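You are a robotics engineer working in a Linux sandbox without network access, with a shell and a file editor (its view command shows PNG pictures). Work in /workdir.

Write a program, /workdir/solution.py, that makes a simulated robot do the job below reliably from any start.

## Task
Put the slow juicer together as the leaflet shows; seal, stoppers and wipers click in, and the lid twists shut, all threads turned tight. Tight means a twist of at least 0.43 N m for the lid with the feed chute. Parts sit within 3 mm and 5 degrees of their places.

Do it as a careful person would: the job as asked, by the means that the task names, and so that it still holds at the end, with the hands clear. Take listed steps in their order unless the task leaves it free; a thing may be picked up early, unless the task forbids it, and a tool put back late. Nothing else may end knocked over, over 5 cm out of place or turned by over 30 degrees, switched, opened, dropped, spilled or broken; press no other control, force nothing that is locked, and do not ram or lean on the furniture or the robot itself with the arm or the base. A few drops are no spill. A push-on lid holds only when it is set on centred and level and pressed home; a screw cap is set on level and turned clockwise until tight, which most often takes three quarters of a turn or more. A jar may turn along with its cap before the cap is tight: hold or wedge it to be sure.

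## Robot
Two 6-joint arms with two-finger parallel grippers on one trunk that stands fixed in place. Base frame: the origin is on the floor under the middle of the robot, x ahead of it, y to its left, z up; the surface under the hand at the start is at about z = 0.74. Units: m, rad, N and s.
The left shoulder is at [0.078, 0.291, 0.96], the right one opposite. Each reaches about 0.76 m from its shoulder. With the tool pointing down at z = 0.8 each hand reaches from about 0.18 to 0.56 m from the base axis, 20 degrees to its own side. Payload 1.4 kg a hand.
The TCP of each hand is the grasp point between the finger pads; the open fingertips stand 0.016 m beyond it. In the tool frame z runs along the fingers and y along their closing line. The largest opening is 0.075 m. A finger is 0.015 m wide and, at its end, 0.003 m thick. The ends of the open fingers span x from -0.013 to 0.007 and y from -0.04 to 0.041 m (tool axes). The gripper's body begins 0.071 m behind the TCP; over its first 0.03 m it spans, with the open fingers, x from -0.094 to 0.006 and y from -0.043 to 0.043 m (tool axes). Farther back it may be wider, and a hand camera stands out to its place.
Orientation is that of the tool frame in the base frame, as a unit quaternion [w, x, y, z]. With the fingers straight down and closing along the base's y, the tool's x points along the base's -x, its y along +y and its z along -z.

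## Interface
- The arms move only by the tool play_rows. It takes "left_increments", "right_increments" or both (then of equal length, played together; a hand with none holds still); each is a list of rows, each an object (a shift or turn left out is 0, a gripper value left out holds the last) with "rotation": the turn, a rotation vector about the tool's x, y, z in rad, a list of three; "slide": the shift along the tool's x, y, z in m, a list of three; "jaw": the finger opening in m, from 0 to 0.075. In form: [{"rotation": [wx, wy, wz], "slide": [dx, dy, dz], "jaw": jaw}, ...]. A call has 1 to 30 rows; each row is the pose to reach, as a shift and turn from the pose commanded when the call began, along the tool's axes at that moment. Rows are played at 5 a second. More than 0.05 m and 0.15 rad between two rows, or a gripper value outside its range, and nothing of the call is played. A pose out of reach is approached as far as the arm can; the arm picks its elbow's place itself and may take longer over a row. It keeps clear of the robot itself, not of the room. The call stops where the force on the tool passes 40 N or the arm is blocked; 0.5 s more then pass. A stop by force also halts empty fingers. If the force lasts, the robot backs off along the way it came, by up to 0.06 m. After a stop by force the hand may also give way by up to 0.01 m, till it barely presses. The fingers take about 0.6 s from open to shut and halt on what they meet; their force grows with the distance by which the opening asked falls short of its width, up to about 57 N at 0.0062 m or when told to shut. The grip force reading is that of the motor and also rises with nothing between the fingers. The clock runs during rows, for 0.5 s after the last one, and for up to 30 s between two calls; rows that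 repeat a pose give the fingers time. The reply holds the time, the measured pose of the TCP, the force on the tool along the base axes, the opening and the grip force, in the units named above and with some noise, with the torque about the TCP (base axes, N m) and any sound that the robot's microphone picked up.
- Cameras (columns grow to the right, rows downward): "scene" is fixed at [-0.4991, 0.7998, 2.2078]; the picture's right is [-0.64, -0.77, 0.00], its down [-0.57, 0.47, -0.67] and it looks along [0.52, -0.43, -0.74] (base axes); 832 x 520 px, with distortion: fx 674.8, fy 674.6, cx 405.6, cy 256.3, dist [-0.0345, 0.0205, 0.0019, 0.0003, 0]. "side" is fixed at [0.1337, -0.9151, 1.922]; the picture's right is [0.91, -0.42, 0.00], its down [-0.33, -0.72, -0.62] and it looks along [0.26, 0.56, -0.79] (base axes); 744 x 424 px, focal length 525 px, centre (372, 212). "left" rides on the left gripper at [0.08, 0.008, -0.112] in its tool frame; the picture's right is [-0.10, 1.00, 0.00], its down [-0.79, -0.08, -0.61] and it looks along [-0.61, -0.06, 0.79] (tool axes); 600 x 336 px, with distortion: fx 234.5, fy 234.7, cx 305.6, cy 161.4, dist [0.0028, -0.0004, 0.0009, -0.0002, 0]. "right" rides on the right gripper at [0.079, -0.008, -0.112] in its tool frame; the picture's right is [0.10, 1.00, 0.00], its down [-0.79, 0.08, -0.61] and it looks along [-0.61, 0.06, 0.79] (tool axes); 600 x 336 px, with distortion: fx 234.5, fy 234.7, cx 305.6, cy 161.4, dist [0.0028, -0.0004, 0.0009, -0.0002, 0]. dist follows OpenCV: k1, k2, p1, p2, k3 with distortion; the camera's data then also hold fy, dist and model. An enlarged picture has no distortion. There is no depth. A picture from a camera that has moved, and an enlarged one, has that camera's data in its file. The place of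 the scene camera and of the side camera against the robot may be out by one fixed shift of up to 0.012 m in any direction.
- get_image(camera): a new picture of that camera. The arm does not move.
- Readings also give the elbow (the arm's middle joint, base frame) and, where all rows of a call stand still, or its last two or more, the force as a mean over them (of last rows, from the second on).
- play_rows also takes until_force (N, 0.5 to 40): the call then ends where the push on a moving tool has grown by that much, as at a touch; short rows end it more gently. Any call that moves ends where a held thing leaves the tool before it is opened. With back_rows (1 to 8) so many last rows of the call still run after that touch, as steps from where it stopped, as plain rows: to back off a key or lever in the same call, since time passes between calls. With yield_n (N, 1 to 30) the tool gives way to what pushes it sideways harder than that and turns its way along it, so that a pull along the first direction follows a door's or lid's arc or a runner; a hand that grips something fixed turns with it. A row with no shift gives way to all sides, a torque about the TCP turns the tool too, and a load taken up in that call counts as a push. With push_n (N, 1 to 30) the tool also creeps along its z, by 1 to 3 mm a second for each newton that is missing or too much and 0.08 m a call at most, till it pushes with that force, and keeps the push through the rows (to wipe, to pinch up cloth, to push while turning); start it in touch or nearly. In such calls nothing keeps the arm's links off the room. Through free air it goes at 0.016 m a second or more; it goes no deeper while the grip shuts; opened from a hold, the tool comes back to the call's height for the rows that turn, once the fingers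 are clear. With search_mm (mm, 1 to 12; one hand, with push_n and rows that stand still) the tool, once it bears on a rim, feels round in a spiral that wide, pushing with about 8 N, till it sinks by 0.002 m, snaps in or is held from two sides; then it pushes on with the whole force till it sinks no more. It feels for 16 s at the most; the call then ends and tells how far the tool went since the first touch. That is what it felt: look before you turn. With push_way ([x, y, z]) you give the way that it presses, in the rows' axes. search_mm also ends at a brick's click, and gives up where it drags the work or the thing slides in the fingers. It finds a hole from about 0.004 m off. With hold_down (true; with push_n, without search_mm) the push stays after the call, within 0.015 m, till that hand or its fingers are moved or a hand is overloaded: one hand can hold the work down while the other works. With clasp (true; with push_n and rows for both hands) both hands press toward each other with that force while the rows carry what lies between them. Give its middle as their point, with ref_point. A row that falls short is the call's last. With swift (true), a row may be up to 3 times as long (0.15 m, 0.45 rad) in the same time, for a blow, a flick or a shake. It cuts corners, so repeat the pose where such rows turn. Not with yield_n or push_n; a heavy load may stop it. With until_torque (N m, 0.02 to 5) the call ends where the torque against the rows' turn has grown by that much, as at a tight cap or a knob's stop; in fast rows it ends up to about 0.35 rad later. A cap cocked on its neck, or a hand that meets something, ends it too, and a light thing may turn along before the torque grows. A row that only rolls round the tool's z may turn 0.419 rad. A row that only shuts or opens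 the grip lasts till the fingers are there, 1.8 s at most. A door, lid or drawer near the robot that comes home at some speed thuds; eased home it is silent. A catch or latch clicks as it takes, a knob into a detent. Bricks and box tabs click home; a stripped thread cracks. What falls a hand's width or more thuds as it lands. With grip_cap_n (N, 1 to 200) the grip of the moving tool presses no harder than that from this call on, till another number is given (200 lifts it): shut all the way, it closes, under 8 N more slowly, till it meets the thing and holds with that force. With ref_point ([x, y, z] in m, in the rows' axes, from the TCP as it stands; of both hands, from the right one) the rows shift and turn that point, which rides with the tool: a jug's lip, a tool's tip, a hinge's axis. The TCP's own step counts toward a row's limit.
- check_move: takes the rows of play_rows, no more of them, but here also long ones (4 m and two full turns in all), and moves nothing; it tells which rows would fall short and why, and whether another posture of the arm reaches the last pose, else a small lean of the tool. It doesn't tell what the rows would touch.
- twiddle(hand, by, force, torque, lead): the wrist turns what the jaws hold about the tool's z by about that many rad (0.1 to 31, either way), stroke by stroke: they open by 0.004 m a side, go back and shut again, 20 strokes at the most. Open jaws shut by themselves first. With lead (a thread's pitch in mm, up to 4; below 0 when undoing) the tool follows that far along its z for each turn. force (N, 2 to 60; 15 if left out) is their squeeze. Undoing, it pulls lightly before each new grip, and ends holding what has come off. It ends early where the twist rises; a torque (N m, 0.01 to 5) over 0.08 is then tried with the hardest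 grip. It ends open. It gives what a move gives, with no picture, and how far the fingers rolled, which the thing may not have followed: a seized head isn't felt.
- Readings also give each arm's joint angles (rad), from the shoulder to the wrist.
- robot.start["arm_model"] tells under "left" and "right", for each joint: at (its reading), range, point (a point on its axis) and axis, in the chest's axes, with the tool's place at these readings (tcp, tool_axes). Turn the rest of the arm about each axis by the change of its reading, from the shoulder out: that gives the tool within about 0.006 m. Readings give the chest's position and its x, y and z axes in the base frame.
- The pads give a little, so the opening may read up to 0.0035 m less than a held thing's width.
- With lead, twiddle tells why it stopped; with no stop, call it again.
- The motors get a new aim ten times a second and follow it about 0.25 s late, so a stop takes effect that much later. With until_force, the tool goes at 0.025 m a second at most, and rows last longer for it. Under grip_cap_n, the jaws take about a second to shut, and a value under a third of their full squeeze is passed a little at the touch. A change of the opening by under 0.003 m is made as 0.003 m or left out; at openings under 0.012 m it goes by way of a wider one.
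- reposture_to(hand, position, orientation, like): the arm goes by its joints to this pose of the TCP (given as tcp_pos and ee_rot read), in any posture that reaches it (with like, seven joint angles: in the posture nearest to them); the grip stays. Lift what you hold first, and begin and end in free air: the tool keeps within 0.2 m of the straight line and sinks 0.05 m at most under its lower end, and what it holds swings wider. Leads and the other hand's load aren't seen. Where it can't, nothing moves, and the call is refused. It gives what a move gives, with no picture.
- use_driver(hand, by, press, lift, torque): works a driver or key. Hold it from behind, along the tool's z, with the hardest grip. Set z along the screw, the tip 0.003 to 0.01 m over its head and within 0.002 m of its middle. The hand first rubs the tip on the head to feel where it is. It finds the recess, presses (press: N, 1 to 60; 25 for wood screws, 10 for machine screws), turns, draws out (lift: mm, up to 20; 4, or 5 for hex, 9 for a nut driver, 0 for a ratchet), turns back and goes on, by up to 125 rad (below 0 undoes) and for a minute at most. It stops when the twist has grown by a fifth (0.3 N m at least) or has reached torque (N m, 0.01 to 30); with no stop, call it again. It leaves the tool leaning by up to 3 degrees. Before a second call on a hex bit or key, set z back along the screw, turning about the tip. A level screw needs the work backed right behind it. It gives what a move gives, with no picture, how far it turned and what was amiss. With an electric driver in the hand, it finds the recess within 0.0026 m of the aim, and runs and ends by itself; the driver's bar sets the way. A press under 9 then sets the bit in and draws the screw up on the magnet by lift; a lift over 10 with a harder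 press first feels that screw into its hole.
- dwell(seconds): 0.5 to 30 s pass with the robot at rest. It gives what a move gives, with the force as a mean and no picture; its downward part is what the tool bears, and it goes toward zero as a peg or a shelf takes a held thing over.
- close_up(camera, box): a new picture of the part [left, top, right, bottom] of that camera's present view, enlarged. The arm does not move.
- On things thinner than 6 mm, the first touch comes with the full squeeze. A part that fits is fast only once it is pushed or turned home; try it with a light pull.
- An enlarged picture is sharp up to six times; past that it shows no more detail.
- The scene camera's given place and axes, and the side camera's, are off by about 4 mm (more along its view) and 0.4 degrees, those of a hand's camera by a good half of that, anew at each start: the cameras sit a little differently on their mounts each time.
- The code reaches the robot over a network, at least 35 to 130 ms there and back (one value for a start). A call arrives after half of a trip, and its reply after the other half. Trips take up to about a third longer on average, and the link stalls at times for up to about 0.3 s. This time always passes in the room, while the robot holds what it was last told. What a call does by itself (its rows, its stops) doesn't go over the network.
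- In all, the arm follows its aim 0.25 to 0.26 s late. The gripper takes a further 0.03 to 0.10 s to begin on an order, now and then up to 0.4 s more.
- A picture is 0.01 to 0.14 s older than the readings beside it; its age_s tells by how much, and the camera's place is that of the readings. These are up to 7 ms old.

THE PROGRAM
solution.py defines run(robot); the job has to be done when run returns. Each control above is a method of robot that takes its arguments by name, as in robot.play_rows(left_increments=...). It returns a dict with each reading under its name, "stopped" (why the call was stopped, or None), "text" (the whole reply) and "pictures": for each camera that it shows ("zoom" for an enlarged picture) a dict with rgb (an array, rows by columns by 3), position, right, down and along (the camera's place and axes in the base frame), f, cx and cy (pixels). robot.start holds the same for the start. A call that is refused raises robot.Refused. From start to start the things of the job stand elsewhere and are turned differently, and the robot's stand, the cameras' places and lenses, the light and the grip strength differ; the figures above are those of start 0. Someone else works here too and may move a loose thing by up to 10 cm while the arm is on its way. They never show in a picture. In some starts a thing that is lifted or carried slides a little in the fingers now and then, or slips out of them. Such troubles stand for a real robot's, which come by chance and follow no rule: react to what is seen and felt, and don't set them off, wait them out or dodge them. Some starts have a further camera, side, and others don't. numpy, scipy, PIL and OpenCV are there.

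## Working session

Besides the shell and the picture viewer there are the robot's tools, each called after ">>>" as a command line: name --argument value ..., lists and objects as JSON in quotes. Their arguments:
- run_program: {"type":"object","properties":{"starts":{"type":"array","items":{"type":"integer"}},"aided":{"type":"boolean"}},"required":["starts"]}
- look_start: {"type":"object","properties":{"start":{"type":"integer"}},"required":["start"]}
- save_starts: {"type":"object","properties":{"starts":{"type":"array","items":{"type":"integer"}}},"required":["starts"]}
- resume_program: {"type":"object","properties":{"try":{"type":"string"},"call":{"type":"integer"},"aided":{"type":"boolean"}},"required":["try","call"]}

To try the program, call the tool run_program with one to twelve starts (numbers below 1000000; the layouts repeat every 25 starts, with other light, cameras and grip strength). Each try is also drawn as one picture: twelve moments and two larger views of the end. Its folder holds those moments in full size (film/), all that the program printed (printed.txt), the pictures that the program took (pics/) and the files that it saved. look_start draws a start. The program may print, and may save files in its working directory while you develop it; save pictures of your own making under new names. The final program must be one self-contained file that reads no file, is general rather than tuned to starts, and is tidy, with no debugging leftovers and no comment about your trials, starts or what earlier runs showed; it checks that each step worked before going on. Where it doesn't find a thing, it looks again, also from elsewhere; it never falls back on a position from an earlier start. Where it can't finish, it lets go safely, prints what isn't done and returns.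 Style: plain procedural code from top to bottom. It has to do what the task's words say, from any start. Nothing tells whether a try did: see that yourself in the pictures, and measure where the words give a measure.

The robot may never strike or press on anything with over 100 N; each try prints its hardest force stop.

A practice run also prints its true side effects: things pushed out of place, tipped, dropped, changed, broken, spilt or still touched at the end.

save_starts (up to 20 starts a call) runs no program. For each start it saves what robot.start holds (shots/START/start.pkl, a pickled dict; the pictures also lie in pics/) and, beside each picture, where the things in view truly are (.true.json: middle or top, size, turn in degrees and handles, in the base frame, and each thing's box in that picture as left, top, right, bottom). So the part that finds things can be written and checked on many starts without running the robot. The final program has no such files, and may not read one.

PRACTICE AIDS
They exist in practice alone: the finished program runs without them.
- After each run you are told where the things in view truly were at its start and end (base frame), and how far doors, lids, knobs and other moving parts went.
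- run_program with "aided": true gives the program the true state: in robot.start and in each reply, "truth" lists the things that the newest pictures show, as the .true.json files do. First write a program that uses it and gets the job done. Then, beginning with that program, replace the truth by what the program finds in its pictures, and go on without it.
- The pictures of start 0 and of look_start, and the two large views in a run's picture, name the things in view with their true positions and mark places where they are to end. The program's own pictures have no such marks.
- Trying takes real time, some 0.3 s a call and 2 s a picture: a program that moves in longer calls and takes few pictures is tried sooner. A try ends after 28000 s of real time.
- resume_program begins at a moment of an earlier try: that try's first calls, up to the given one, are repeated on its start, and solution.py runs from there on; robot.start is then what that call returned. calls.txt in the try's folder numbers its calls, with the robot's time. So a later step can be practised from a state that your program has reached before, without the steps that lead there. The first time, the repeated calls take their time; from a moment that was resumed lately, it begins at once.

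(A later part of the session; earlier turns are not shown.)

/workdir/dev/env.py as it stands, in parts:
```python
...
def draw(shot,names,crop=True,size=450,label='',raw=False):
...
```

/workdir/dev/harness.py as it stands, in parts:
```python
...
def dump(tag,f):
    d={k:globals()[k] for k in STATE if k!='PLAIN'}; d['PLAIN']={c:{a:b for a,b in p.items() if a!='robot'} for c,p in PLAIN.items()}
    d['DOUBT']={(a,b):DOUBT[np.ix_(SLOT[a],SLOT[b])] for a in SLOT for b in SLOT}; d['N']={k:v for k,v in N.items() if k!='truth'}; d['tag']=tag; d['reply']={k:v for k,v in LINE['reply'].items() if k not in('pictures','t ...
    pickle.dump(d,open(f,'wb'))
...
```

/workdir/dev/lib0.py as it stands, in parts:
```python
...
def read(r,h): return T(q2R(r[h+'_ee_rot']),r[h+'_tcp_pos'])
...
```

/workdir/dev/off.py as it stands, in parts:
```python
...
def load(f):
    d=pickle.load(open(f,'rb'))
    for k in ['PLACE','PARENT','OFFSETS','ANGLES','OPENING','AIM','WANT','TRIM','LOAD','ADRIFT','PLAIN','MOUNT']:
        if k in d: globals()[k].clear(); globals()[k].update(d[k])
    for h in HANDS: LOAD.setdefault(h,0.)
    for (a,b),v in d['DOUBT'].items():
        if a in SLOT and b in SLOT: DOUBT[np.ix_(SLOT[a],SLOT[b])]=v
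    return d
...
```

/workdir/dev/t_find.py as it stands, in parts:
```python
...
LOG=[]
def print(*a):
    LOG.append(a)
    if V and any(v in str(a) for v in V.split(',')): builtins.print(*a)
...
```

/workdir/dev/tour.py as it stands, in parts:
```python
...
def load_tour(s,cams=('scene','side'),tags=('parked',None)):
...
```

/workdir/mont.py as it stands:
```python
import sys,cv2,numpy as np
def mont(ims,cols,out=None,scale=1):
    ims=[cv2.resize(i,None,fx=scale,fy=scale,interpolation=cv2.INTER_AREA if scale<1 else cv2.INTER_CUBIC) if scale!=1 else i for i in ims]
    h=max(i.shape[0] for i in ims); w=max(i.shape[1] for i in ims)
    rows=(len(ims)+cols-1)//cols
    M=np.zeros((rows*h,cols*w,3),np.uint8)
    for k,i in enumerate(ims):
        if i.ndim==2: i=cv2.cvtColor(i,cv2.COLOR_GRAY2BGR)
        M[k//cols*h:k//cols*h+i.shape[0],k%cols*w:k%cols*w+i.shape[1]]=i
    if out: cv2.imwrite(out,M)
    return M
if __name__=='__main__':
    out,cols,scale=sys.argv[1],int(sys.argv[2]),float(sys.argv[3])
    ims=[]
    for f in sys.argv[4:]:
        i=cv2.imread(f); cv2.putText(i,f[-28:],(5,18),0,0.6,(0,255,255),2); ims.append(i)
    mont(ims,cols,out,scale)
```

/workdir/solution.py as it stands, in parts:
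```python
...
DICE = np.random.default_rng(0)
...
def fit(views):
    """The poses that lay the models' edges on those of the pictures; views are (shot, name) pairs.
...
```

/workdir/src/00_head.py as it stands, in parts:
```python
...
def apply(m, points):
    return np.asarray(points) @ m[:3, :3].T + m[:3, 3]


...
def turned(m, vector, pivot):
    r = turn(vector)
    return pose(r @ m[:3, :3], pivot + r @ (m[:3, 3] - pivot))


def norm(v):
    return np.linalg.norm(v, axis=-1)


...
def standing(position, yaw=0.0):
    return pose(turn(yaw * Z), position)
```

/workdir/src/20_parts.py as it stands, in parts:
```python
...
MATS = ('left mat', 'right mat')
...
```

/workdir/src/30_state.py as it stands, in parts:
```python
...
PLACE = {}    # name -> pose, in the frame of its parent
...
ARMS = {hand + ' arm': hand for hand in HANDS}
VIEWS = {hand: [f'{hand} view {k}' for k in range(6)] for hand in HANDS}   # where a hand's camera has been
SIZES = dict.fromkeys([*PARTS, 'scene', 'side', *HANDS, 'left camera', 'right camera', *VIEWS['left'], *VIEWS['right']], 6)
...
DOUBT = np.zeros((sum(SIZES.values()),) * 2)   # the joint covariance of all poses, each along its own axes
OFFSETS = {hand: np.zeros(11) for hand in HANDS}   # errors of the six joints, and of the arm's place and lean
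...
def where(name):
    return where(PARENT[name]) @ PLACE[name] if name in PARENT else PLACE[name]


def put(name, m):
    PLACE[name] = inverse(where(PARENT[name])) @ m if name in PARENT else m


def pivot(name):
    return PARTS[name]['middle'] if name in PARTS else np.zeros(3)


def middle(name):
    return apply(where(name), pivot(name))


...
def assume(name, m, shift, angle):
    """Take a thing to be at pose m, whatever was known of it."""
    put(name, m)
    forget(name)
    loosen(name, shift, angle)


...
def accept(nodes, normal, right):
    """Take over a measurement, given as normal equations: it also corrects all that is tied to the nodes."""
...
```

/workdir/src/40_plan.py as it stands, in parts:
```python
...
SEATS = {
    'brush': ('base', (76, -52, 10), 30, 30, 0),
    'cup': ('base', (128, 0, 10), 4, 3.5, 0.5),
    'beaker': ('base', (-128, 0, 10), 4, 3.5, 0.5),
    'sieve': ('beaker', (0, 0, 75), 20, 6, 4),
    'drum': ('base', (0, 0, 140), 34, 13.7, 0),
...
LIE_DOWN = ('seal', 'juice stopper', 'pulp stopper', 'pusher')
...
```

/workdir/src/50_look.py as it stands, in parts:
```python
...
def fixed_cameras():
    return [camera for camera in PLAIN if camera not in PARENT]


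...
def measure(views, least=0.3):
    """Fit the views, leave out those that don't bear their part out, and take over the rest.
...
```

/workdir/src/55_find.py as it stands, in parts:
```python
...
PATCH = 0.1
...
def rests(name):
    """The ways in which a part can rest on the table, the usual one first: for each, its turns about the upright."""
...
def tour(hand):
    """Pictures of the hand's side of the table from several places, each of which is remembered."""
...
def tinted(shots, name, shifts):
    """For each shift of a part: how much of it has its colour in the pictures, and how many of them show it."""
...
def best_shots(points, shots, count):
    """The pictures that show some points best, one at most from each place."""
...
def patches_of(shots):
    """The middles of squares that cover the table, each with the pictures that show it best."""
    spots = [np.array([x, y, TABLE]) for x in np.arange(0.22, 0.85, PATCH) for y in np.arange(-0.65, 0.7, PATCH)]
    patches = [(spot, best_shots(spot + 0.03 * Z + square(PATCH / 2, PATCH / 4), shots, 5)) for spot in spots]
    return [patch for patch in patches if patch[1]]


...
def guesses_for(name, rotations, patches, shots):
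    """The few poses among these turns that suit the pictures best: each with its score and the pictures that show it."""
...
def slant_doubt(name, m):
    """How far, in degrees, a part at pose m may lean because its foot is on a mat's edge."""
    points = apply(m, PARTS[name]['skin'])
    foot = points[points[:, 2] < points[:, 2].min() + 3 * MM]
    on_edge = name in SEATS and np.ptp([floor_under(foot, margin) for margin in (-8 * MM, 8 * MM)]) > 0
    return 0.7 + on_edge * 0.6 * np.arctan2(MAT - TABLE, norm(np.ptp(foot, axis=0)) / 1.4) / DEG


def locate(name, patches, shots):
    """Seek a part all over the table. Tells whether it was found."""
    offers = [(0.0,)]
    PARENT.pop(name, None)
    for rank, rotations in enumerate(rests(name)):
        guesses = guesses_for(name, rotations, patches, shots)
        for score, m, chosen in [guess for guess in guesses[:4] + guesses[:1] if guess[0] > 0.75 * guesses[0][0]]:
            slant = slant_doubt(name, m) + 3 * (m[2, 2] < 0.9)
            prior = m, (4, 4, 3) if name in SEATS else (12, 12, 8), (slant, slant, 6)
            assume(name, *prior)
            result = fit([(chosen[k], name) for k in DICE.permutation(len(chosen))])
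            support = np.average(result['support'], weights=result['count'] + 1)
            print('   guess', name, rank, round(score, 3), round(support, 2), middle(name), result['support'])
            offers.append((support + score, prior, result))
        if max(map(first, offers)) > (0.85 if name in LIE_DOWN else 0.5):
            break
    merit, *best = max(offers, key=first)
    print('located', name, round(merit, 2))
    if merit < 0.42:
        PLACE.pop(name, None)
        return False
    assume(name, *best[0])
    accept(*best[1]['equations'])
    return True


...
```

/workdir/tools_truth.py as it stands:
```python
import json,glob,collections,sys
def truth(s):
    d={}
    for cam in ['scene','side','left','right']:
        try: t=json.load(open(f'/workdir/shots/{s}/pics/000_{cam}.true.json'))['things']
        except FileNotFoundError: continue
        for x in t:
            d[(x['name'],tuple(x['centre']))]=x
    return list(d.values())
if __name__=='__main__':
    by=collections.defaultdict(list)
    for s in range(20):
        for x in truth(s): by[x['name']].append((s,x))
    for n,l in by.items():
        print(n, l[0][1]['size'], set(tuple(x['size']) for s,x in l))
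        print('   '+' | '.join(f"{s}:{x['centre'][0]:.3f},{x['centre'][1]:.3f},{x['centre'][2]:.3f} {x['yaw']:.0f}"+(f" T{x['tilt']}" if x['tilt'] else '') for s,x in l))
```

```bash
cd /workdir && cat dev/harness.py dev/mock.py dev/tour.py dev/t_find.py tf.sh mk.sh build.sh lg.sh; cat dev/off.py
```

```text
# ================= dev harness
import os,sys,time,json,pickle,re,glob,traceback,builtins
np.set_printoptions(precision=2, suppress=True, linewidth=220)
cv2.setNumThreads(1)
sys.path.insert(0,'/workdir')
_s=open('/workdir/dev/env.py').read(); exec(_s[_s.index('NAMES='):])
from tools_truth import truth as _truth
_m=re.search(r'start(\d+)',os.getcwd()); START=int(_m.group(1)) if _m else 0
_log=open('log.txt','a',buffering=1); N={'call':0,'ov':0,'t':0}; _T0=time.time()
def print(*a): builtins.print(f"[{N['call']} {N['t']:.0f}]",*a,file=_log)
class Spy:
    def __init__(s,r): s.r=r; s.start=r.start; s.Refused=r.Refused
    def __getattr__(s,n):
        def f(**k):
            r=getattr(s.r,n)(**k); N['call']+=1; N['t']=r.get('t',N['t'])
            x=[(a,b) for a,b in r.items() if not a.startswith(('left_','right_','chest')) and a not in('t','text','truth','pictures','stopped') and 'joints allow' not in a]
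            if n not in('close_up','check_move') and (r.get('stopped') or x): print('  !!',n,r.get('stopped'),str(x)[:300])
            if n=='check_move' and 'would' in r['text']: print('  check:',r['text'][:130])
            if 'truth' in r: N['truth']=r['truth']
            return r
        return f
_measure=measure
def measure(views,*a,**k):
    b={n:where(n) for _,n in views}; r=_measure(views,*a,**k); names=list(dict.fromkeys(n for _,n in views))
    shots=list({id(s):s for s,_ in views if s}.values())
    if DRAW and shots:
        os.makedirs('views',exist_ok=True)
        pickle.dump(dict(where={n:where(n) for n in PLACE},support=r,shots=[dict(camera=s['camera'],f=s['f'],centre=s['centre'],size=s['size'],jpg=cv2.imencode('.jpg',s['rgb'][...,::-1],[1,97,cv2.IMWRITE_JPEG_SAMPLING_FACTOR,cv2.IMWRITE_JPEG_SAMPLING_FACTOR_444])[1],names=[n for x,n in views if x is s]) for s in shots],
            state={k:dict(globals()[k]) for k in('PLACE','PARENT','ANGLES','OPENING','OFFSETS')}),open(f"views/{N['ov']+1:03d}.pkl",'wb'))
        N['ov']+=1; os.makedirs('ov',exist_ok=True)
        ims=[draw(s,[n for x,n in views if x is s],size=400,label=f"{N['ov']} {s['camera']}") for s in shots[:4]]
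        cv2.imwrite(f"ov/{N['ov']:03d}.jpg",np.hstack(ims))
    print(f"  ov{N['ov']}",','.join(s['camera'][:2] for s in shots),' '.join(f"{n}:{r[n]:.2f}"+(f"{((middle(n)-apply(b[n],pivot(n)))/MM).round(1)}" if len(names)<4 else '') for n in names if r[n] is not None))
    return r
DRAW=True
STATE=['PLACE','PARENT','OFFSETS','ANGLES','OPENING','AIM','WANT','TRIM','LOAD','ADRIFT','PLAIN','MOUNT']
def checkpoint(tag):
    call('dwell',seconds=0.5); os.makedirs('/workdir/ck',exist_ok=True); dump(tag,f"/workdir/ck/{START}_{N['t']:.1f}_{os.path.basename(os.getcwd())[:3]}.pkl"); print('CHECKPOINT',tag,'call',N['call'])
def dump(tag,f):
    d={k:globals()[k] for k in STATE if k!='PLAIN'}; d['PLAIN']={c:{a:b for a,b in p.items() if a!='robot'} for c,p in PLAIN.items()}
    d['DOUBT']={(a,b):DOUBT[np.ix_(SLOT[a],SLOT[b])] for a in SLOT for b in SLOT}; d['N']={k:v for k,v in N.items() if k!='truth'}; d['tag']=tag; d['reply']={k:v for k,v in LINE['reply'].items() if k not in('pictures','truth')}
    pickle.dump(d,open(f,'wb'))
def restore(robot):
    r=robot.start; fs=glob.glob(f'/workdir/ck/{START}_*.pkl'); fs=sorted(fs,key=lambda f:abs(float(f.split('_')[-2])-r['t']))[:8]; ds=[pickle.load(open(f,'rb')) for f in fs]
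    d=min(ds,key=lambda d:sum(norm(np.subtract(d['reply'][h+'_tcp_pos'],r[h+'_tcp_pos'])) for h in HANDS)+0.002*abs(d['reply']['t']-r['t']))
    for k in STATE:
        if k in d: globals()[k].clear(); globals()[k].update(d[k])
    for (a,b),v in d['DOUBT'].items():
        if a in SLOT and b in SLOT: DOUBT[np.ix_(SLOT[a],SLOT[b])]=v
    for h in HANDS: LOAD.setdefault(h,0.0)
    if 'left mat' not in PLACE: dev_mats()
    N.update(d['N']); LINE.update(robot=robot,reply=r); print('RESTORED',d['tag'],d['reply']['t'],r['t'],[np.subtract(d['reply'][h+'_tcp_pos'],r[h+'_tcp_pos'])/MM for h in HANDS]); return d['tag']
def dev_mats():
    tr=_truth(START%25); w=min([t for t in tr if t['name']=='silicone wiper'],key=lambda t:t['centre'][1]); b=[t for t in tr if 'brush' in t['name']][0]
    for n,t,a,o in(('left mat',w,90,(167,116)),('right mat',b,0,(171,-68))): assume(n,standing([*t['centre'][:2],TABLE],(t['yaw']+a)*DEG)@pose(None,[o[0]*MM,o[1]*MM,0]),(3,3,0.3),(0.1,0.1,1))
def truth_init():
    tr=_truth(START%25); T=truth_poses(tr); tilt={NAMES.get(t['name']):t['tilt'] for t in tr}
    f=f'/workdir/dev/al{START%25}.pkl'
    for t in tr:
        n=NAMES.get(t['name'])
        if n in LIE_DOWN and t['tilt']>50 and globals().get('MOCK'): T[n]=(n,t)
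    if os.path.exists(f) and not globals().get('MOCK'):
        for n,m in pickle.load(open(f,'rb'))['place'].items():
            if n in PARTS and (n=='lid' or tilt.get(n)): T[n]=m
    dev_mats()
    if 'lid' not in T: T['lid']=resting('lid',np.eye(3),apply(where('right mat'),[0.2,0.11,0]))
    for n,m in T.items():
        if type(m) is tuple: T[n]=resting(n,turn(np.random.default_rng(START+int(os.environ.get('SEED',0))).uniform(0,6.28)*Z)@turn(m[1]['tilt']*DEG*Y),np.array(m[1]['centre']))
    for n,m in T.items(): assume(n,m,(4,4,3 if tilt.get(n) else 1),(6,6,3) if tilt.get(n) or n=='lid' else (0.7,0.7,3))
def tool_pose(hand,x,y,z,az,tilt): return pose(turn(SIDE[hand]*az*DEG*Z)@turn(-tilt*DEG*Y)@np.diag([-1.,1,-1]),[x,SIDE[hand]*y,z])
def dev_survey():
    for h in HANDS: see_fingers(h)
    names=[n for n in PARTS if n in PLACE]
    look(['base'],fixed_cameras())
    for k,p in enumerate([(0.27,0.36,0.98,0,-8),(0.47,0.40,0.97,10,14),(0.30,0.17,1.02,-35,10),(0.27,0.45,1.04,5,25)]):
        follow({h:in_steps(h,[WANT[h],joints(h,tool_pose(h,*p))]) for h in HANDS})
        for h in HANDS:
            shots=[enlarge(h+' camera',b) for b in([10,0,310,168],[290,0,590,168])]
            measure([(s,n) for n in names for s in shots])
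    print('offsets',[OFFSETS[h]/np.r_[[DEG]*6,[MM]*3,DEG,DEG] for h in HANDS])
def guard(f):
    def run(robot):
        try: f(Spy(robot))
        except Exception: traceback.print_exc(file=_log); dump('fail','fail.pkl'); builtins.print('FAILED',traceback.format_exc().strip().split(chr(10))[-1][:150])
        print('END real',round(time.time()-_T0),'cpu',round(time.process_time()))
    return run
def calib_views(names,count,dist=(0.2,0.26,0.32)):
    rng=np.random.default_rng(1)
    for h in HANDS:
        travel(other(h),tool_pose(other(h),0.3,0.45,1.0,20,10)); seen=[]
        for k in range(count):
            n=names[k%len(names)]; tools,ways=view_poses(h,middle(n)+0.02*Z*(n=='base'),dist); q=angles_for(h,tools)
            c=np.minimum(effort(h,tools[:,None]),np.inf)*0.1+0.03*norm(q-ANGLES[h])+rng.random(len(q))*0.1+((tools@PLACE[h+' camera'])[:,0,3]<0.13)*9
            if seen: c-=np.min([norm(ways-w) for w in seen],0)
            for i in np.argsort(c)[:200]:
                if clearance([tools[i]],WIDEST,obstacles()).min()>0.019 and travel(h,tools[i],False): break
            seen.append(ways[i]); call('dwell',seconds=0.5); loosen(h,0.5,0.15)
            look(names,eyes(h))
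        go_home(h)
def dev_lying(name,hand):
    p=middle(name); p[2]=0.755; aim_camera(hand,p[None]+np.zeros((2,1)),distances=(0.2,),skip=[name]); shots=[shoot(c,p[None],0.03) for c in eyes(hand)+fixed_cameras()]
    t=rest_tilts(name)[1]; s=best_guess(name,[(resting(name,turn(a*DEG*Z)@turn(t*Y),p),4,12) for a in range(0,360,30)],shots[:1])
    print('lying',s,where(name)[:3,2]); measure([(x,name) for x in shots])
def dev_reseat():
    if not N.get('v2') and 'drum' in PARENT:
        N['v2']=1; PLACE['base']=shifted(PLACE['base'],0.0015*Z); loosen('base',1,0.2)
        for n in SEATS:
            if n in PARENT: m=on_seat(n); assume(n,seat_of(n)@standing(0.0015*Z*('stopper' in n),heading(m[:3,0])),0.5,0.4)
"""python3 dev/mock.py starts...: runs solution.py (dev build) against a perfect kinematic robot, no pictures."""
import sys,os,pickle,time
os.environ['OMP_NUM_THREADS']=os.environ['OPENBLAS_NUM_THREADS']='1'
import numpy as np
for st in sys.argv[1:]:
    d=f'/tmp/mock/000_start{st}'; os.makedirs(d,exist_ok=True); os.chdir(d)
    if os.path.exists('log.txt'): os.remove('log.txt')
    G={'MOCK':True}; exec(compile(open('/workdir/solution.py').read(),'solution.py','exec'),G)
    class Rob:
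        class Refused(Exception): pass
        def __init__(s):
            s.start=pickle.load(open(f'/workdir/shots/{st}/start.pkl','rb')); s.m={h:G['read_pose'](s.start,h) for h in G['HANDS']}; s.jaw=dict.fromkeys(s.m,0.075); s.t=0; s.calls=0
        def reply(s):
            r={'stopped':None,'t':s.t,'text':''}; s.calls+=1
            for h,m in s.m.items():
                q=G['joints'](h,m)
                if h in G['LOAD']:
                    for _ in range(3): q=G['joints'](h,m)-(G['aim_for'](h,q)-q-G['TRIM'][h])
                m=G['links'](h,getattr(s,'true',{}).get(h,q))[-1]
                r.update({h+'_tcp_pos':m[:3,3].tolist(),h+'_ee_rot':np.roll(G['Rotation'].from_matrix(m[:3,:3]).as_quat(),1).tolist(),h+'_opening':max(s.jaw[h],G.get('WIDTH',{}).get(h,0)-0.001),h+'_joint angles':[0]*7,h+'_ft_force':[0,0,0],h+'_moment':[0,0,0],h+'_gripper_force':0})
            return r
        def play_rows(s,**k):
            for h in s.m:
                rows=k.get(h+'_increments')
                if not rows: continue
                assert len(rows)<=30; prev=np.eye(4)
                for row in rows:
                    m=G['pose'](G['turn'](row['rotation']),row['slide']); dp=np.linalg.norm(m[:3,3]-prev[:3,3]); da=np.linalg.norm(G['turn_of'](G['inverse'](prev)@m)); prev=m
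                    assert dp<=0.05 and da<=0.15,(dp,da)
                    if G['slack'](G['joints'](h,s.m[h]@m))<0: G['print']('  !! LIMIT',h,np.degrees(G['joints'](h,s.m[h]@m)))
                    s.jaw[h]=row.get('jaw',s.jaw[h])
                s.m[h]=s.m[h]@m; n=len(rows)
            s.t+=0.2*n+0.6; return s.reply()
        def reposture_to(s,hand,position,orientation,like):
            s.m[hand]=G['pose'](G['Rotation'].from_quat(np.roll(orientation,-1)).as_matrix(),position); s.t+=1; return s.reply()
        def check_move(s,**k): s.calls+=1; return {'text':''}
        def dwell(s,seconds): s.t+=seconds; return s.reply()
    def enlarge(camera,box):
        p=G['PLAIN'][camera]; k=p['size'][0]/(box[2]-box[0]); return dict(camera=camera,f=p['f']*k,centre=(p['centre']-box[:2])*k,size=p['size'],robot=G['robot_in_view'](camera))
    def measure(views,*a,**k):
        out=dict.fromkeys(n for _,n in views); txt=[]
        for sh,n in views:
            c=len(G['edge_points'](sh,n)[0]) if sh else 0
            if c>=12: out[n]=0.7
            txt.append(f"{sh['camera'][:2] if sh else '--'}:{n}:{c}")
        G['DOUBT'][:]*=0.2
        if len(txt)<14: G['print']('  look',' '.join(txt))
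        return out
    G['WIDTH']={}; _pick=G['pick']; _lg=G['let_go']; _pk=G['peck']
    def pick(hand,name,grip,width): G['WIDTH'][hand]=width; return _pick(hand,name,grip,width)
    def let_go(hand,*a):
        n=G['held_by'](hand); _lg(hand,*a); G['WIDTH'][hand]=0
        if np.linalg.norm(G['on_seat'](n)[:2,3])<0.015: m=G['on_seat'](n); G['put'](n,G['seat_of'](n)@G['standing'](None,G['heading'](m[:3,0])))
    def peck(hand,name,yaw,start,end,aside): _pk(hand,name,yaw,start,end,aside); G['follow']({hand:[G['WANT'][hand]]}); return end-0.002
    _play=G['follow']
    def follow(ways,*a,**k):
        r=_play(ways,*a,**k)
        if 'down' in k: G['LINE']['robot'].true={h:w[-1] for h,w in ways.items()}; G['call']('dwell',seconds=0); G['LINE']['robot'].true={}
        return r
    G.update(follow=follow,pick=pick,let_go=let_go,peck=peck)
    G.update(enlarge=enlarge,measure=measure,checkpoint=lambda tag:G['print']('CHECKPOINT',tag))
    r=Rob(); t=time.time(); G['run'](r); print(st,'sim',round(r.t),'calls',r.calls,'cpu',round(time.time()-t),'limit',open('log.txt').read().count('LIMIT'))
"""exec this: offline access to saved tours"""
exec(open('/workdir/dev/off.py').read())
from tools_truth import truth
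STARTS=[25,26,27,28,29,30,31,32,33,41,42,43]
def load_tour(s,cams=('scene','side'),tags=('parked',None)):
    DOUBT[:]=0; load(f'/workdir/tours/{s}_state.pkl'); S=dict(TRUNK=TRUNK,PALM=PALM,LENS=LENS,LINK=LINK,KNUCKLE=KNUCKLE,F1=FINGERS[1],F2=FINGERS[-1]); out=[]
    for d in pickle.load(open(f'/workdir/tours/{s}_shots.pkl','rb')):
        if d['tag'] in tags and (d['tag'] is None or d['camera'] in cams):
            sh=make_shot(dict(rgb=cv2.imdecode(d['jpg'],1)[...,::-1].copy(),f=d['f'],cx=d['centre'][0],cy=d['centre'][1]),'scene')
            sh.update(camera=d['camera'],robot=[(S[k],m,g) for k,m,g in d['robot']]); out.append(sh)
    for c in('scene','side'):
        if c not in cams: PLAIN.pop(c)
    return out
def true_middles(s):
    out={}; w=[]
    for t in truth(s%25):
        n=NAMES.get(t['name'])
        if n: out[n]=t
        else: w.append(t)
    for k,t in enumerate(sorted(w,key=lambda t:t['centre'][1])): out[f'wiper {k+1}']=t
    return out
def upright(sh):
    im=sh['rgb'][...,::-1]; return (im[::-1,::-1] if sh_flip(sh) else im).copy()
exec(open('/workdir/dev/tour.py').read())
import builtins
V=os.environ.get('V'); CAMS=tuple(os.environ.get('CAMS','scene,side').split(','))
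LOG=[]
def print(*a):
    LOG.append(a)
    if V and any(v in str(a) for v in V.split(',')): builtins.print(*a)
for s in map(int,sys.argv[1:]):
    shots=load_tour(s,CAMS); t0=time.time(); LOG.clear(); find_all(shots); TM=true_middles(s); sup={a[1]:a[2] for a in LOG if a[0]=='located'}
    T=truth_poses(truth(s%25)); names=[n for n in TM if n in PLACE and 'wiper' not in n]
    tm=lambda n:apply(T[n],pivot(n)) if TM[n]['tilt']<30 and 'wiper' not in n else np.array(TM[n]['centre'])
    A=np.array([middle(n) for n in names]); B=np.array([tm(n) for n in names]); w=np.ones(len(A))
    for _ in range(5):
        ca,cb=np.average(A,0,w),np.average(B,0,w); R=Rotation.align_vectors(B-cb,A-ca,w)[0].as_matrix(); e=norm((A-ca)@R.T+cb-B); w=1/(1+(e/0.004)**2)
    out=[]
    for n in PARTS:
        if n not in PLACE: out.append(f'{n}:MISSING({sup.get(n)})'); continue
        if n not in TM:
            if sup[n]<0.6: out.append(f'{n}:s{sup[n]}')
            continue
        p=(middle(n)-ca)@R.T+cb; e=min(norm(p-tm(k)) for k in TM if k[:5]==n[:5] and (k==n or 'wiper' in n))/MM
        tilt=np.degrees(np.arccos((R@where(n)[:3,2])[2])); et=abs(tilt-(90 if n=='brush' else TM[n]['tilt']))
        ey=abs(wrap(heading(where(n)[:3,2*(n=='brush')])-heading(T[n][:3,2*(n=='brush')]),LOOKS.get(n,360)*DEG))/DEG if n in LOOKS or n=='base' else 0
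        if e>4+4*(n=="brush") or et>4 or ey>6+6*("wiper" in n) or sup[n]<0.6: out.append(f'{n}:s{sup[n]} e{e:.0f} t{tilt:.0f}/{TM[n]["tilt"]} y{ey:.0f}')
    builtins.print(s,f'{time.time()-t0:.0f}s',((cb-ca)/MM).round(),' | '.join(out),flush=True)
    pickle.dump(dict(PLACE),open(f'/workdir/tours/{s}_found.pkl','wb'))
#!/bin/sh
cd /workdir; a=""; b=""; i=0; for s in "$@"; do if [ $((i%2)) = 0 ]; then a="$a $s"; else b="$b $s"; fi; i=$((i+1)); done
python3 dev/t_find.py $a > /tmp/m1.txt 2>&1 & python3 dev/t_find.py $b > /tmp/m2.txt 2>&1; wait; cat /tmp/m1.txt /tmp/m2.txt | tail -${N:-30} | cut -c1-400
#!/bin/sh
# mk.sh starts... : mock in two processes
cd /workdir; a=""; b=""; i=0; for s in "$@"; do if [ $((i%2)) = 0 ]; then a="$a $s"; else b="$b $s"; fi; i=$((i+1)); done
python3 dev/mock.py $a > /tmp/m1.txt 2>&1 & python3 dev/mock.py $b > /tmp/m2.txt 2>&1; wait; cat /tmp/m1.txt /tmp/m2.txt | tr '\n' '|' | sed 's/FAILED Setback://g; s/limit 0|/\n/g'
#!/bin/sh
cd /workdir
if [ -n "$1" ]; then cat src/*.py dev/harness.py dev/$1.py > solution.py; else cat src/*.py > solution.py; fi
python3 -m py_compile solution.py
#!/bin/sh
# lg.sh run n width [exclude-regex] : last n log lines without traceback bodies
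grep -v '^  File\|^    \|^Traceback' /workdir/runs/$1/log.txt | grep -v "${4:-settle\|\] above\|\] at }" | sed 's/approached as far as the arm can//; s/  */ /g; s/\[ /[/g; s/ \]/]/g; s/\(\.[0-9][0-9]\)[0-9]*/\1/g' | tail -${2:-20} | cut -c1-${3:-200}
"""exec this: loads src + a checkpoint offline. load(ckfile)"""
import glob,pickle,os,sys,time; sys.path.insert(0,"/workdir")
os.environ['OMP_NUM_THREADS']=os.environ['OPENBLAS_NUM_THREADS']='1'
for f in sorted(glob.glob('/workdir/src/*.py')): exec(open(f).read())
np.set_printoptions(precision=2, suppress=True, linewidth=200)
def load(f):
    d=pickle.load(open(f,'rb'))
    for k in ['PLACE','PARENT','OFFSETS','ANGLES','OPENING','AIM','WANT','TRIM','LOAD','ADRIFT','PLAIN','MOUNT']:
        if k in d: globals()[k].clear(); globals()[k].update(d[k])
    for h in HANDS: LOAD.setdefault(h,0.)
    for (a,b),v in d['DOUBT'].items():
        if a in SLOT and b in SLOT: DOUBT[np.ix_(SLOT[a],SLOT[b])]=v
    return d
from mont import mont
_s=open('/workdir/dev/env.py').read(); exec(_s[_s.index('NAMES='):])
def view(f):
    """restore the state of a saved look; gives its shots"""
    d=pickle.load(open(f,'rb'))
    for k,v in d['state'].items(): globals()[k].clear(); globals()[k].update(v)
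    out=[]
    for s in d['shots']:
        sh=make_shot(dict(rgb=cv2.imdecode(s['jpg'],1)[...,::-1].copy(),f=s['f'],cx=s['centre'][0],cy=s['centre'][1]),s['camera']); sh['names']=s['names']; out.append(sh)
    return out,d['support']
```

```bash
cd /workdir && python3 - <<'E'
import re
s=open('src/55_find.py').read()
a=s.index('def locate(')
s=s[:a]+'''def mean_support(result):
    return np.average(result['support'], weights=result['count'] + 1)


def try_pose(name, m, shots):
    """Fit a part from a guess. Gives its support, and the prior and the fit that go with it."""
    slant = slant_doubt(name, m) + 3 * (m[2, 2] < 0.9)
    prior = m, (4, 4, 0.5 + 0.4 * slant + 3 * (name == 'brush')) if name in SEATS else (10, 10, 1), (slant, slant, 6)
    assume(name, *prior)
    result = fit([(shots[k], name) for k in DICE.permutation(len(shots))])
    return mean_support(result), prior, result


def locate(name, patches, shots):
    """Seek a part on some patches of the table, and take the best find. Gives its merit."""
    offers = []
    for rank, rotations in enumerate(rests(name)):
        guesses = guesses_for(name, rotations, patches, shots)
        guesses = [guess for guess in guesses[:4] + guesses[:1] if guess[0] > 0.75 * guesses[0][0]]
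        for score, m, chosen in guesses:
            support, *found = try_pose(name, m, chosen)
            print('   guess', name, rank, round(score, 3), round(support, 2), middle(name), found[1]['support'])
            offers.append((support + score - 0.12 * (rank > 0 and name not in LIE_DOWN), *found, chosen))
        if offers and max(map(first, offers)) > (0.85 if name in LIE_DOWN else 0.5):
            break
    if not offers:
        PLACE.pop(name, None)
        return 0.0
    merit, prior, result, chosen = max(offers, key=first)
    if name in ('base', 'drum'):
        tries = [try_pose(name, result['where'][name] @ standing(None, yaw), chosen) for yaw in (0, np.pi) * 2]
        print('flip', name, [round(t[0], 3) for t in tries])
        _, prior, result = max(tries, key=first)
    print('located', name, round(merit, 2))
    assume(name, *prior)
    accept(*result['equations'])
    return merit


ORDER_OF_SEARCH = ('sieve', 'cup', 'strainer', 'funnel', 'auger', 'seal', 'juice stopper', 'pulp stopper',
                   'wiper 1', 'wiper 2', 'brush', 'frame', 'pusher', 'beaker', 'drum', 'lid')


def around(name, patches, radius):
    return [patch for patch in patches if norm((patch[0] - middle(name))[:2]) < radius + PATCH / 1.4]


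def find_all(shots):
    if 'base' not in PLACE:
        chosen = [shot for shot in shots if shot['camera'] in (*fixed_cameras(), VIEWS['left'][0])]
        locate('base', patches_of(chosen), chosen)
    for camera in dict.fromkeys(shot['camera'] for shot in shots):
        measure([(shot, 'base') for shot in shots if shot['camera'] == camera])
    patches = patches_of(shots)
    locate('base', around('base', patches, 0), shots)
    for name in MATS + ORDER_OF_SEARCH:
        if name not in PLACE:
            locate(name, patches, shots)
'''
open('src/55_find.py','w').write(s)
s=open('src/30_state.py').read()
s=s.replace("for k in range(6)] for hand","for k in range(8)] for hand")
open('src/30_state.py','w').write(s)
E
CAMS=scene V=flip N=60 ./tf.sh 25 26 27 28 29 30 31 32 33 41 42 43
```

```text
flip base [np.float64(0.528), np.float64(0.478), np.float64(0.524), np.float64(0.474)]
flip base [np.float64(0.53), np.float64(0.487), np.float64(0.53), np.float64(0.487)]
flip drum [np.float64(0.456), np.float64(0.407), np.float64(0.456), np.float64(0.384)]
25 39s [ 2. -2. -0.] 
flip base [np.float64(0.568), np.float64(0.496), np.float64(0.567), np.float64(0.493)]
flip base [np.float64(0.577), np.float64(0.515), np.float64(0.577), np.float64(0.515)]
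flip drum [np.float64(0.511), np.float64(0.463), np.float64(0.512), np.float64(0.463)]
27 35s [-0.  3. -0.] 
flip base [np.float64(0.625), np.float64(0.59), np.float64(0.661), np.float64(0.59)]
flip base [np.float64(0.64), np.float64(0.564), np.float64(0.64), np.float64(0.564)]
flip drum [np.float64(0.5), np.float64(0.448), np.float64(0.499), np.float64(0.448)]
29 41s [ 0.  2. -0.] 
flip base [np.float64(0.566), np.float64(0.499), np.float64(0.566), np.float64(0.498)]
flip base [np.float64(0.566), np.float64(0.494), np.float64(0.566), np.float64(0.494)]
flip drum [np.float64(0.287), np.float64(0.222), np.float64(0.415), np.float64(0.366)]
31 39s [-5.  4. -0.] drum:s0.59 e2 t0/0 y0
flip base [np.float64(0.58), np.float64(0.546), np.float64(0.58), np.float64(0.545)]
flip base [np.float64(0.579), np.float64(0.527), np.float64(0.579), np.float64(0.527)]
flip drum [np.float64(0.507), np.float64(0.453), np.float64(0.507), np.float64(0.453)]
33 41s [-2.  0. -0.] pusher:s0.79 e2 t79/85 y0
flip base [np.float64(0.505), np.float64(0.474), np.float64(0.52), np.float64(0.465)]
flip base [np.float64(0.543), np.float64(0.484), np.float64(0.543), np.float64(0.484)]
flip drum [np.float64(0.372), np.float64(0.315), np.float64(0.372), np.float64(0.333)]
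42 51s [-3.  3. -0.] drum:s0.46 e2 t0/0 y1 | funnel:s0.56 e3 t15/15 y0
flip base [np.float64(0.62), np.float64(0.525), np.float64(0.62), np.float64(0.524)]
flip base [np.float64(0.598), np.float64(0.521), np.float64(0.598), np.float64(0.521)]
flip drum [np.float64(0.514), np.float64(0.473), np.float64(0.514), np.float64(0.473)]
26 44s [-3.  3. -0.] auger:s0.58 e4 t13/13 y0 | funnel:s0.55 e1 t10/11 y0
flip base [np.float64(0.584), np.float64(0.563), np.float64(0.584), np.float64(0.561)]
flip base [np.float64(0.587), np.float64(0.536), np.float64(0.587), np.float64(0.536)]
flip drum [np.float64(0.501), np.float64(0.421), np.float64(0.501), np.float64(0.448)]
28 33s [-4. -0. -0.] brush:s0.98 e7 t86/90 y180 | funnel:s0.55 e2 t14/14 y0
flip base [np.float64(0.566), np.float64(0.51), np.float64(0.568), np.float64(0.499)]
flip base [np.float64(0.501), np.float64(0.441), np.float64(0.502), np.float64(0.441)]
flip drum [np.float64(0.375), np.float64(0.336), np.float64(0.374), np.float64(0.341)]
30 37s [-3.  2. -0.] right mat:s0.59 | drum:s0.58 e2 t0/0 y1 | funnel:s0.59 e3 t0/0 y0
flip base [np.float64(0.6), np.float64(0.567), np.float64(0.592), np.float64(0.567)]
flip base [np.float64(0.577), np.float64(0.516), np.float64(0.577), np.float64(0.515)]
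flip drum [np.float64(0.467), np.float64(0.382), np.float64(0.466), np.float64(0.41)]
32 37s [-1.  1. -0.] 
flip base [np.float64(0.586), np.float64(0.608), np.float64(0.585), np.float64(0.6)]
flip base [np.float64(0.6), np.float64(0.55), np.float64(0.6), np.float64(0.55)]
flip drum [np.float64(0.272), np.float64(0.479), np.float64(0.514), np.float64(0.479)]
41 45s [-6.  1. -0.] 
flip base [np.float64(0.571), np.float64(0.532), np.float64(0.589), np.float64(0.555)]
flip base [np.float64(0.579), np.float64(0.525), np.float64(0.579), np.float64(0.524)]
flip drum [np.float64(0.378), np.float64(0.334), np.float64(0.378), np.float64(0.331)]
43 42s [-4. -2. -0.] drum:s0.52 e1 t1/0 y1
```

```bash
cd /workdir && CAMS=scene V=brush ./tf.sh 28 && cat dev/env.py | sed -n '/NAMES=/,$p' | cut -c1-260
```

```text
   guess brush 0 0.279 0.68 [ 0.26 -0.29  0.75] [0.72 0.63 0.63 0.76 0.64]
   guess brush 0 0.27 0.71 [ 0.26 -0.29  0.75] [0.68 0.83 0.73 0.75 0.67]
   guess brush 0 0.269 0.68 [ 0.26 -0.29  0.75] [0.72 0.65 0.63 0.75 0.64]
   guess brush 0 0.263 0.71 [ 0.26 -0.29  0.75] [0.76 0.69 0.83 0.75 0.66]
   guess brush 0 0.279 0.71 [ 0.26 -0.29  0.75] [0.75 0.79 0.67 0.66 0.68]
located brush 0.99
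28 36s [-4.  0. -0.] funnel:s0.53 e2 t14/14 y0
NAMES={'juicer motor base':'base','juice beaker':'beaker','foam sieve':'sieve','pulp cup':'cup','cleaning brush':'brush','juicing drum':'drum','wiper frame':'frame','steel strainer':'strainer','auger':'auger','feed funnel':'funnel','food pusher':'pusher','shaf
def campose(p):
    R=np.array([p['right'],p['down'],p['along']]).T; u,s,v=np.linalg.svd(R); return pose(u@v,p['position'])
def truth_poses(tr):
    out={}; w=0
    for t in tr:
        n=NAMES.get(t['name'])
        if n is None: w+=1; n=f'wiper {w}'
        c=np.array(t['centre']); R=turn(Z*t['yaw']*DEG); mid=np.array([0,0,t['size'][2]/2])
        if n=='brush': R=R@np.array([[0,-1,0],[0,0,-1],[1,0,0.]]); mid=np.array([0.004,0,0.0625])
        if n=='base': mid[1]=0.003
        if n=='drum': mid[1]=0.005
        if n=='lid': mid[2]=0.032
        out[n]=pose(R,c-R@mid)
    return out
def draw(shot,names,crop=True,size=450,label='',raw=False):
    im=shot['rgb'][...,::-1].copy(); pts=[]
    for n in names:
        s=scan(shot,n,0.002)
        if s: pts.append((s['pixels'],match(s,0)[3]))
    if not pts: return np.zeros((size,size,3),np.uint8)
    a=np.vstack([p for p,w in pts]); c=(a.min(0)+a.max(0))/2; r=(a.max(0)-a.min(0)).max()/2*1.12+6
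    if not crop: c=shot['size']/2; r=c.max()
    k=size/(2*r); A=np.array([[k,0,size/2-k*c[0]],[0,k,size/2-k*c[1]]]); im=cv2.warpAffine(im,A,(size,size),flags=cv2.INTER_CUBIC)
    for p,w in [] if raw else pts:
        for q,x in zip(p@A[:,:2].T+A[:,2],w): cv2.circle(im,(int(q[0]*16),int(q[1]*16)),17,(255,255,0) if x>0.3 else (0,0,255),-1,cv2.LINE_AA,4)
    if sh_flip(shot): im=im[::-1,::-1].copy()
    cv2.putText(im,label,(4,14),0,0.5,(255,0,255),2); return im
def rd(r,h): q=r[h+'_ee_rot']; return pose(Rotation.from_quat([*q[1:],q[0]]).as_matrix(),r[h+'_tcp_pos'])
def saveP(): json.dump(P,open('/workdir/dev/P.json','w'))
def add_robot(sh,r,campose_,own=None):
    for h in HANDS:
        M=rd(r,h); mine=h==own
        sol=hand_solids(M,r[h+'_opening'])+([] if mine else [(LENS,M)]+arm_solids(h,joints(h,M)[0]))
        sh['robot']+=[(p,np.linalg.inv(m)@campose_,0.001 if mine else 0.012) for p,m in sol]
def sh_flip(shot): return where(shot['camera'])[2,1]>0
```

```bash
cd /workdir && cat > dev/t_b.py <<'E'
exec(open('/workdir/dev/tour.py').read())
ims=[]
for s in (28,26,30):
    shots=load_tour(s); PLACE.update({k:v for k,v in pickle.load(open(f'tours/{s}_found.pkl','rb')).items()})
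    ch=best_shots(apply(where('brush'),PAINTED['brush']),shots,8)
    row=[draw(x,['brush'],size=330,raw=k!=0,label=x['camera']) for k,x in enumerate(([ch[0]]+ch*3)[:5])]
    ims.append(np.hstack(row))
cv2.imwrite('v/a.png',np.vstack(ims))
E
python3 dev/t_b.py
```

```text
(no output)
```

View /workdir/v/a.png

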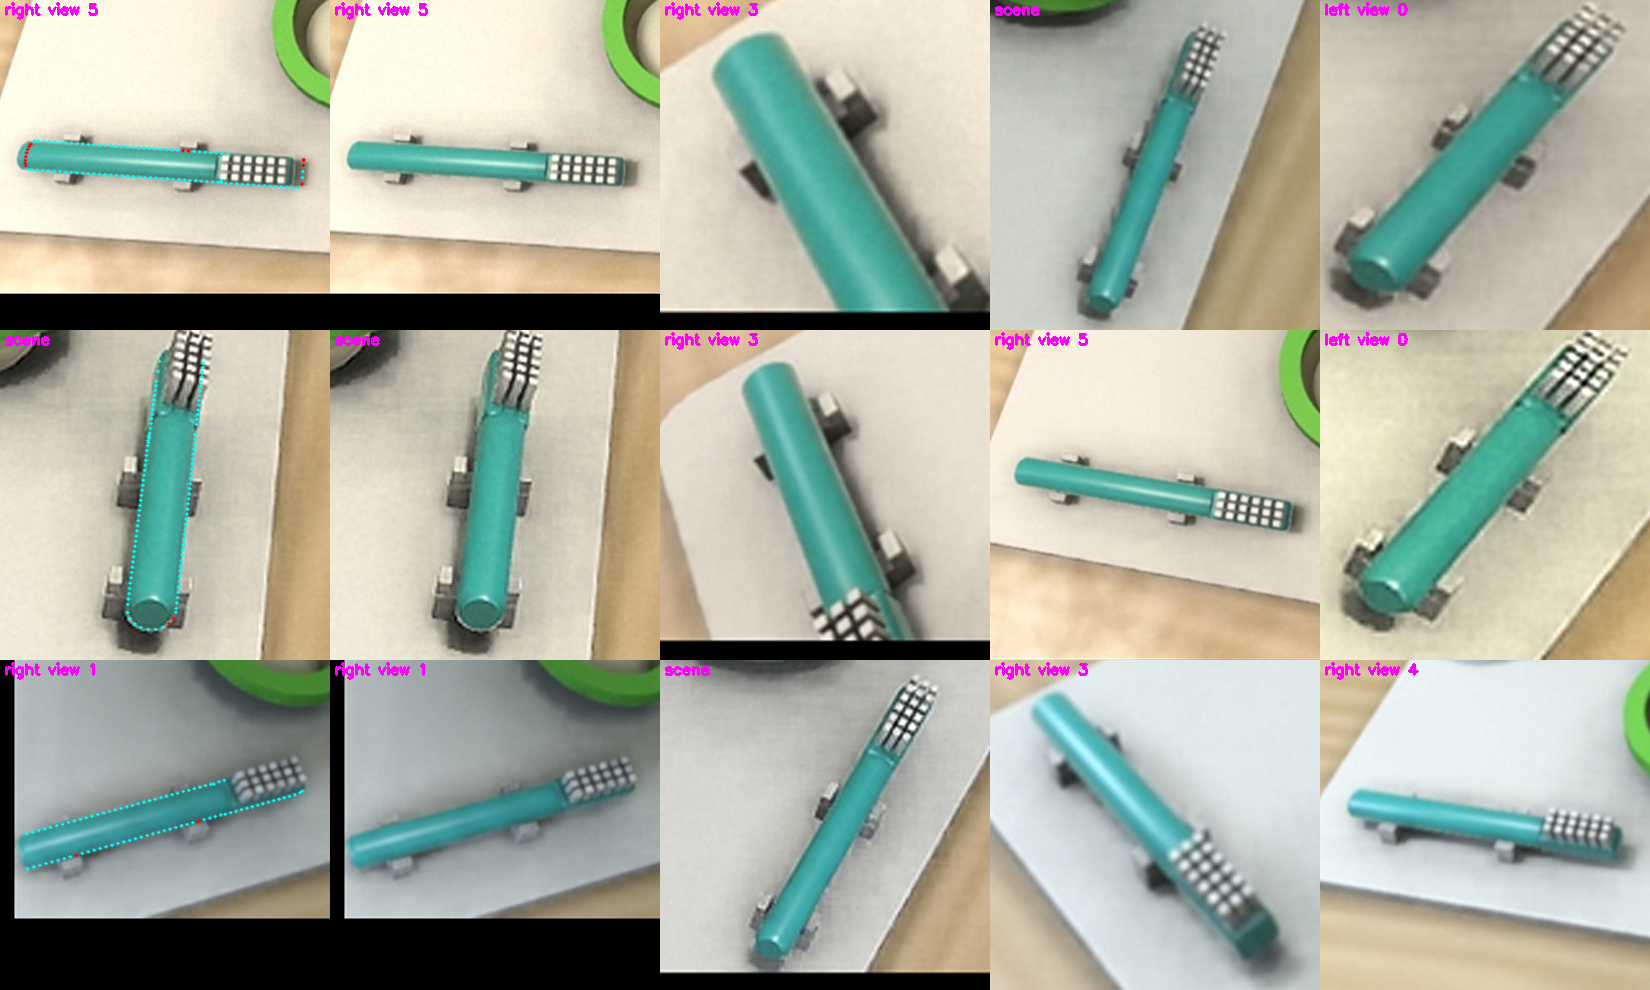

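```bash
cd /workdir && python3 - <<'E'
s=open('src/55_find.py').read()
a=s.index('def mean_support('); b=s.index('ORDER_OF_SEARCH =')
s=s[:a]+'''def appraise(name, shots):
    """Fit a part from where it is taken to be. Gives the merit of its edges and colour, and the fit."""
    result, before = fit([(shots[k], name) for k in DICE.permutation(len(shots))]), PLACE[name]
    put(name, result['where'][name])
    colour = tinted(shots, name, np.zeros((1, 3)))[0][0]
    PLACE[name] = before
    result['colour'] = colour
    return np.average(result['support'], weights=result['count'] + 1) + 0.3 * colour, result


def try_pose(name, m, shots):
    """Fit a part from a guess. Gives its merit, the fit, and the prior that goes with it."""
    slant = slant_doubt(name, m) + 3 * (m[2, 2] < 0.9)
    prior = m, (4, 4, 0.5 + 0.4 * slant + 3 * (name == 'brush')) if name in SEATS else (10, 10, 1), (slant, slant, 6)
    assume(name, *prior)
    return *appraise(name, shots), prior


def locate(name, patches, shots):
    """Seek a part on some patches of the table, and take the best find. Gives its merit."""
    offers = []
    for rank, rotations in enumerate(rests(name)):
        guesses = guesses_for(name, rotations, patches, shots)
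        for _, m, chosen in [guess for guess in guesses[:4] + guesses[:1] if guess[0] > 0.75 * guesses[0][0]]:
            merit, *found = try_pose(name, m, chosen)
            print('   guess', name, rank, round(merit, 2), round(found[0]['colour'], 2), middle(name), found[0]['support'])
            offers.append((merit - 0.12 * (rank > 0 and name not in LIE_DOWN), *found, chosen))
        if offers and max(map(first, offers)) > (0.9 if name in LIE_DOWN else 0.55):
            break
    if not offers:
        PLACE.pop(name, None)
        return 0.0
    merit, result, prior, chosen = max(offers, key=first)
    m = result['where'][name]
    if name in ('base', 'drum') or abs(m[2, 2]) < 0.9:
        tries = [try_pose(name, turned(m, yaw * Z, apply(m, pivot(name))), chosen) for yaw in (0, np.pi) * 2]
        print('flip', name, np.array([t[0] for t in tries]))
        merit, result, prior = max(tries, key=first)
    print('located', name, round(merit, 2), result['colour'])
    assume(name, *prior)
    accept(*result['equations'])
    return merit


'''+s[b:]
open('src/55_find.py','w').write(s)
s=open('dev/t_find.py').read()
s=s.replace("    pickle.dump(dict(PLACE)","    pickle.dump(dict(PLACE=PLACE,DOUBT=DOUBT,OFFSETS=OFFSETS,merit={a[1]:a[2:] for a in LOG if a[0]=='located'},flips=[a for a in LOG if a[0]=='flip'])")
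open('dev/t_find.py','w').write(s)
E
CAMS=scene N=60 ./tf.sh 25 26 27 28 29 30 31 32 33 41 42 43; python3 - <<'E'
import pickle,numpy as np
np.set_printoptions(precision=2,suppress=True,linewidth=200)
D=[pickle.load(open(f'/workdir/tours/{s}_found.pkl','rb')) for s in (25,26,27,28,29,30,31,32,33,41,42,43)]
for n in D[0]['merit']:
    a=np.array([d['merit'][n] for d in D]); print(f'{n:14s}','merit',np.percentile(a[:,0],[0,50,100]),'colour',np.percentile(a[:,1],[0,50,100]))
F={}
for d in D:
    for _,n,t in d['flips']: F.setdefault(n,[]).append(round(float(max(t[::2])-max(t[1::2])),2))
print(F)
E
```

```text
25 46s [-1. -2.  0.] 
27 44s [-0.  2. -0.] 
29 48s [-3.  1. -0.] 
31 52s [-4.  4. -0.] drum:s0.57 e2 t0/0 y0
33 41s [-5. -0. -0.] wiper 2:s0.67 e2 t1/0 y25 | auger:s0.57 e1 t1/0 y0 | pusher:s0.7 e2 t79/85 y0
42 68s [-4.  2. -0.] beaker:s0.59 e1 t0/0 y0 | drum:s0.46 e2 t0/0 y1 | funnel:s0.43 e4 t16/15 y0
26 80s [-3.  2. -0.] auger:s0.52 e1 t6/13 y0 | funnel:s0.54 e1 t11/11 y0
28 56s [-4.  0. -0.] funnel:s0.55 e2 t14/14 y0
30 40s [-3.  2.  0.] right mat:s0.59 | beaker:s0.58 e2 t0/0 y0 | funnel:s0.56 e3 t0/0 y0
32 47s [-1.  1. -0.] funnel:s0.53 e2 t1/0 y0
41 48s [-4. -1. -0.] right mat:s0.59
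43 43s [-4. -2. -0.] right mat:s0.56 | beaker:s0.56 e2 t0/0 y0 | drum:s0.58 e2 t0/0 y1 | funnel:s0.56 e2 t0/0 y0
base           merit [0.66 0.72 0.78] colour [0.45 0.47 0.53]
left mat       merit [0.7  0.81 0.93] colour [0.39 0.49 0.57]
right mat      merit [0.56 0.73 0.81] colour [0.32 0.4  0.47]
sieve          merit [0.86 0.97 1.  ] colour [0.53 0.66 0.7 ]
cup            merit [0.65 0.7  0.76] colour [0.23 0.37 0.43]
strainer       merit [0.62 0.71 0.8 ] colour [0.24 0.37 0.47]
funnel         merit [0.43 0.58 0.66] colour [0.18 0.38 0.5 ]
auger          merit [0.52 0.73 0.77] colour [0.3  0.55 0.62]
seal           merit [0.82 0.95 1.04] colour [0.51 0.59 0.64]
juice stopper  merit [0.74 0.87 0.98] colour [0.46 0.52 0.63]
pulp stopper   merit [0.78 0.86 0.95] colour [0.38 0.58 0.63]
wiper 1        merit [0.69 0.76 0.84] colour [0.2  0.25 0.31]
wiper 2        merit [0.67 0.73 0.76] colour [0.17 0.23 0.25]
brush          merit [0.83 0.94 0.99] colour [0.65 0.68 0.75]
frame          merit [0.65 0.74 0.82] colour [0.4  0.53 0.64]
pusher         merit [0.65 0.74 0.81] colour [0.35 0.5  0.62]
beaker         merit [0.56 0.62 0.71] colour [0.47 0.64 0.7 ]
drum           merit [0.46 0.66 0.72] colour [0.28 0.63 0.77]
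lid            merit [0.63 0.72 0.79] colour [0.45 0.54 0.71]
{'base': [0.07, 0.05, 0.09, 0.08, 0.05, 0.05, 0.01, 0.05, 0.08, 0.08, 0.05, 0.07, 0.06, 0.07, 0.01, 0.06, 0.03, 0.06, 0.03, 0.05, 0.04, 0.07, 0.02, 0.05], 'pulp stopper': [0.23, 0.3, 0.41, 0.36], 'brush': [0.09, 0.09, 0.12, 0.08, 0.15, 0.09, 0.12, 0.12, 0.09, 0.14, 0.14, 0.17], 'drum': [0.05, 0.06, 0.06, 0.04, 0.06, 0.12, 0.19, 0.06, 0.06, 0.06, 0.06, 0.05], 'juice stopper': [0.32], 'pusher': [0.48, 0.35, 0.33], 'seal': [0.46, 0.32]}
```

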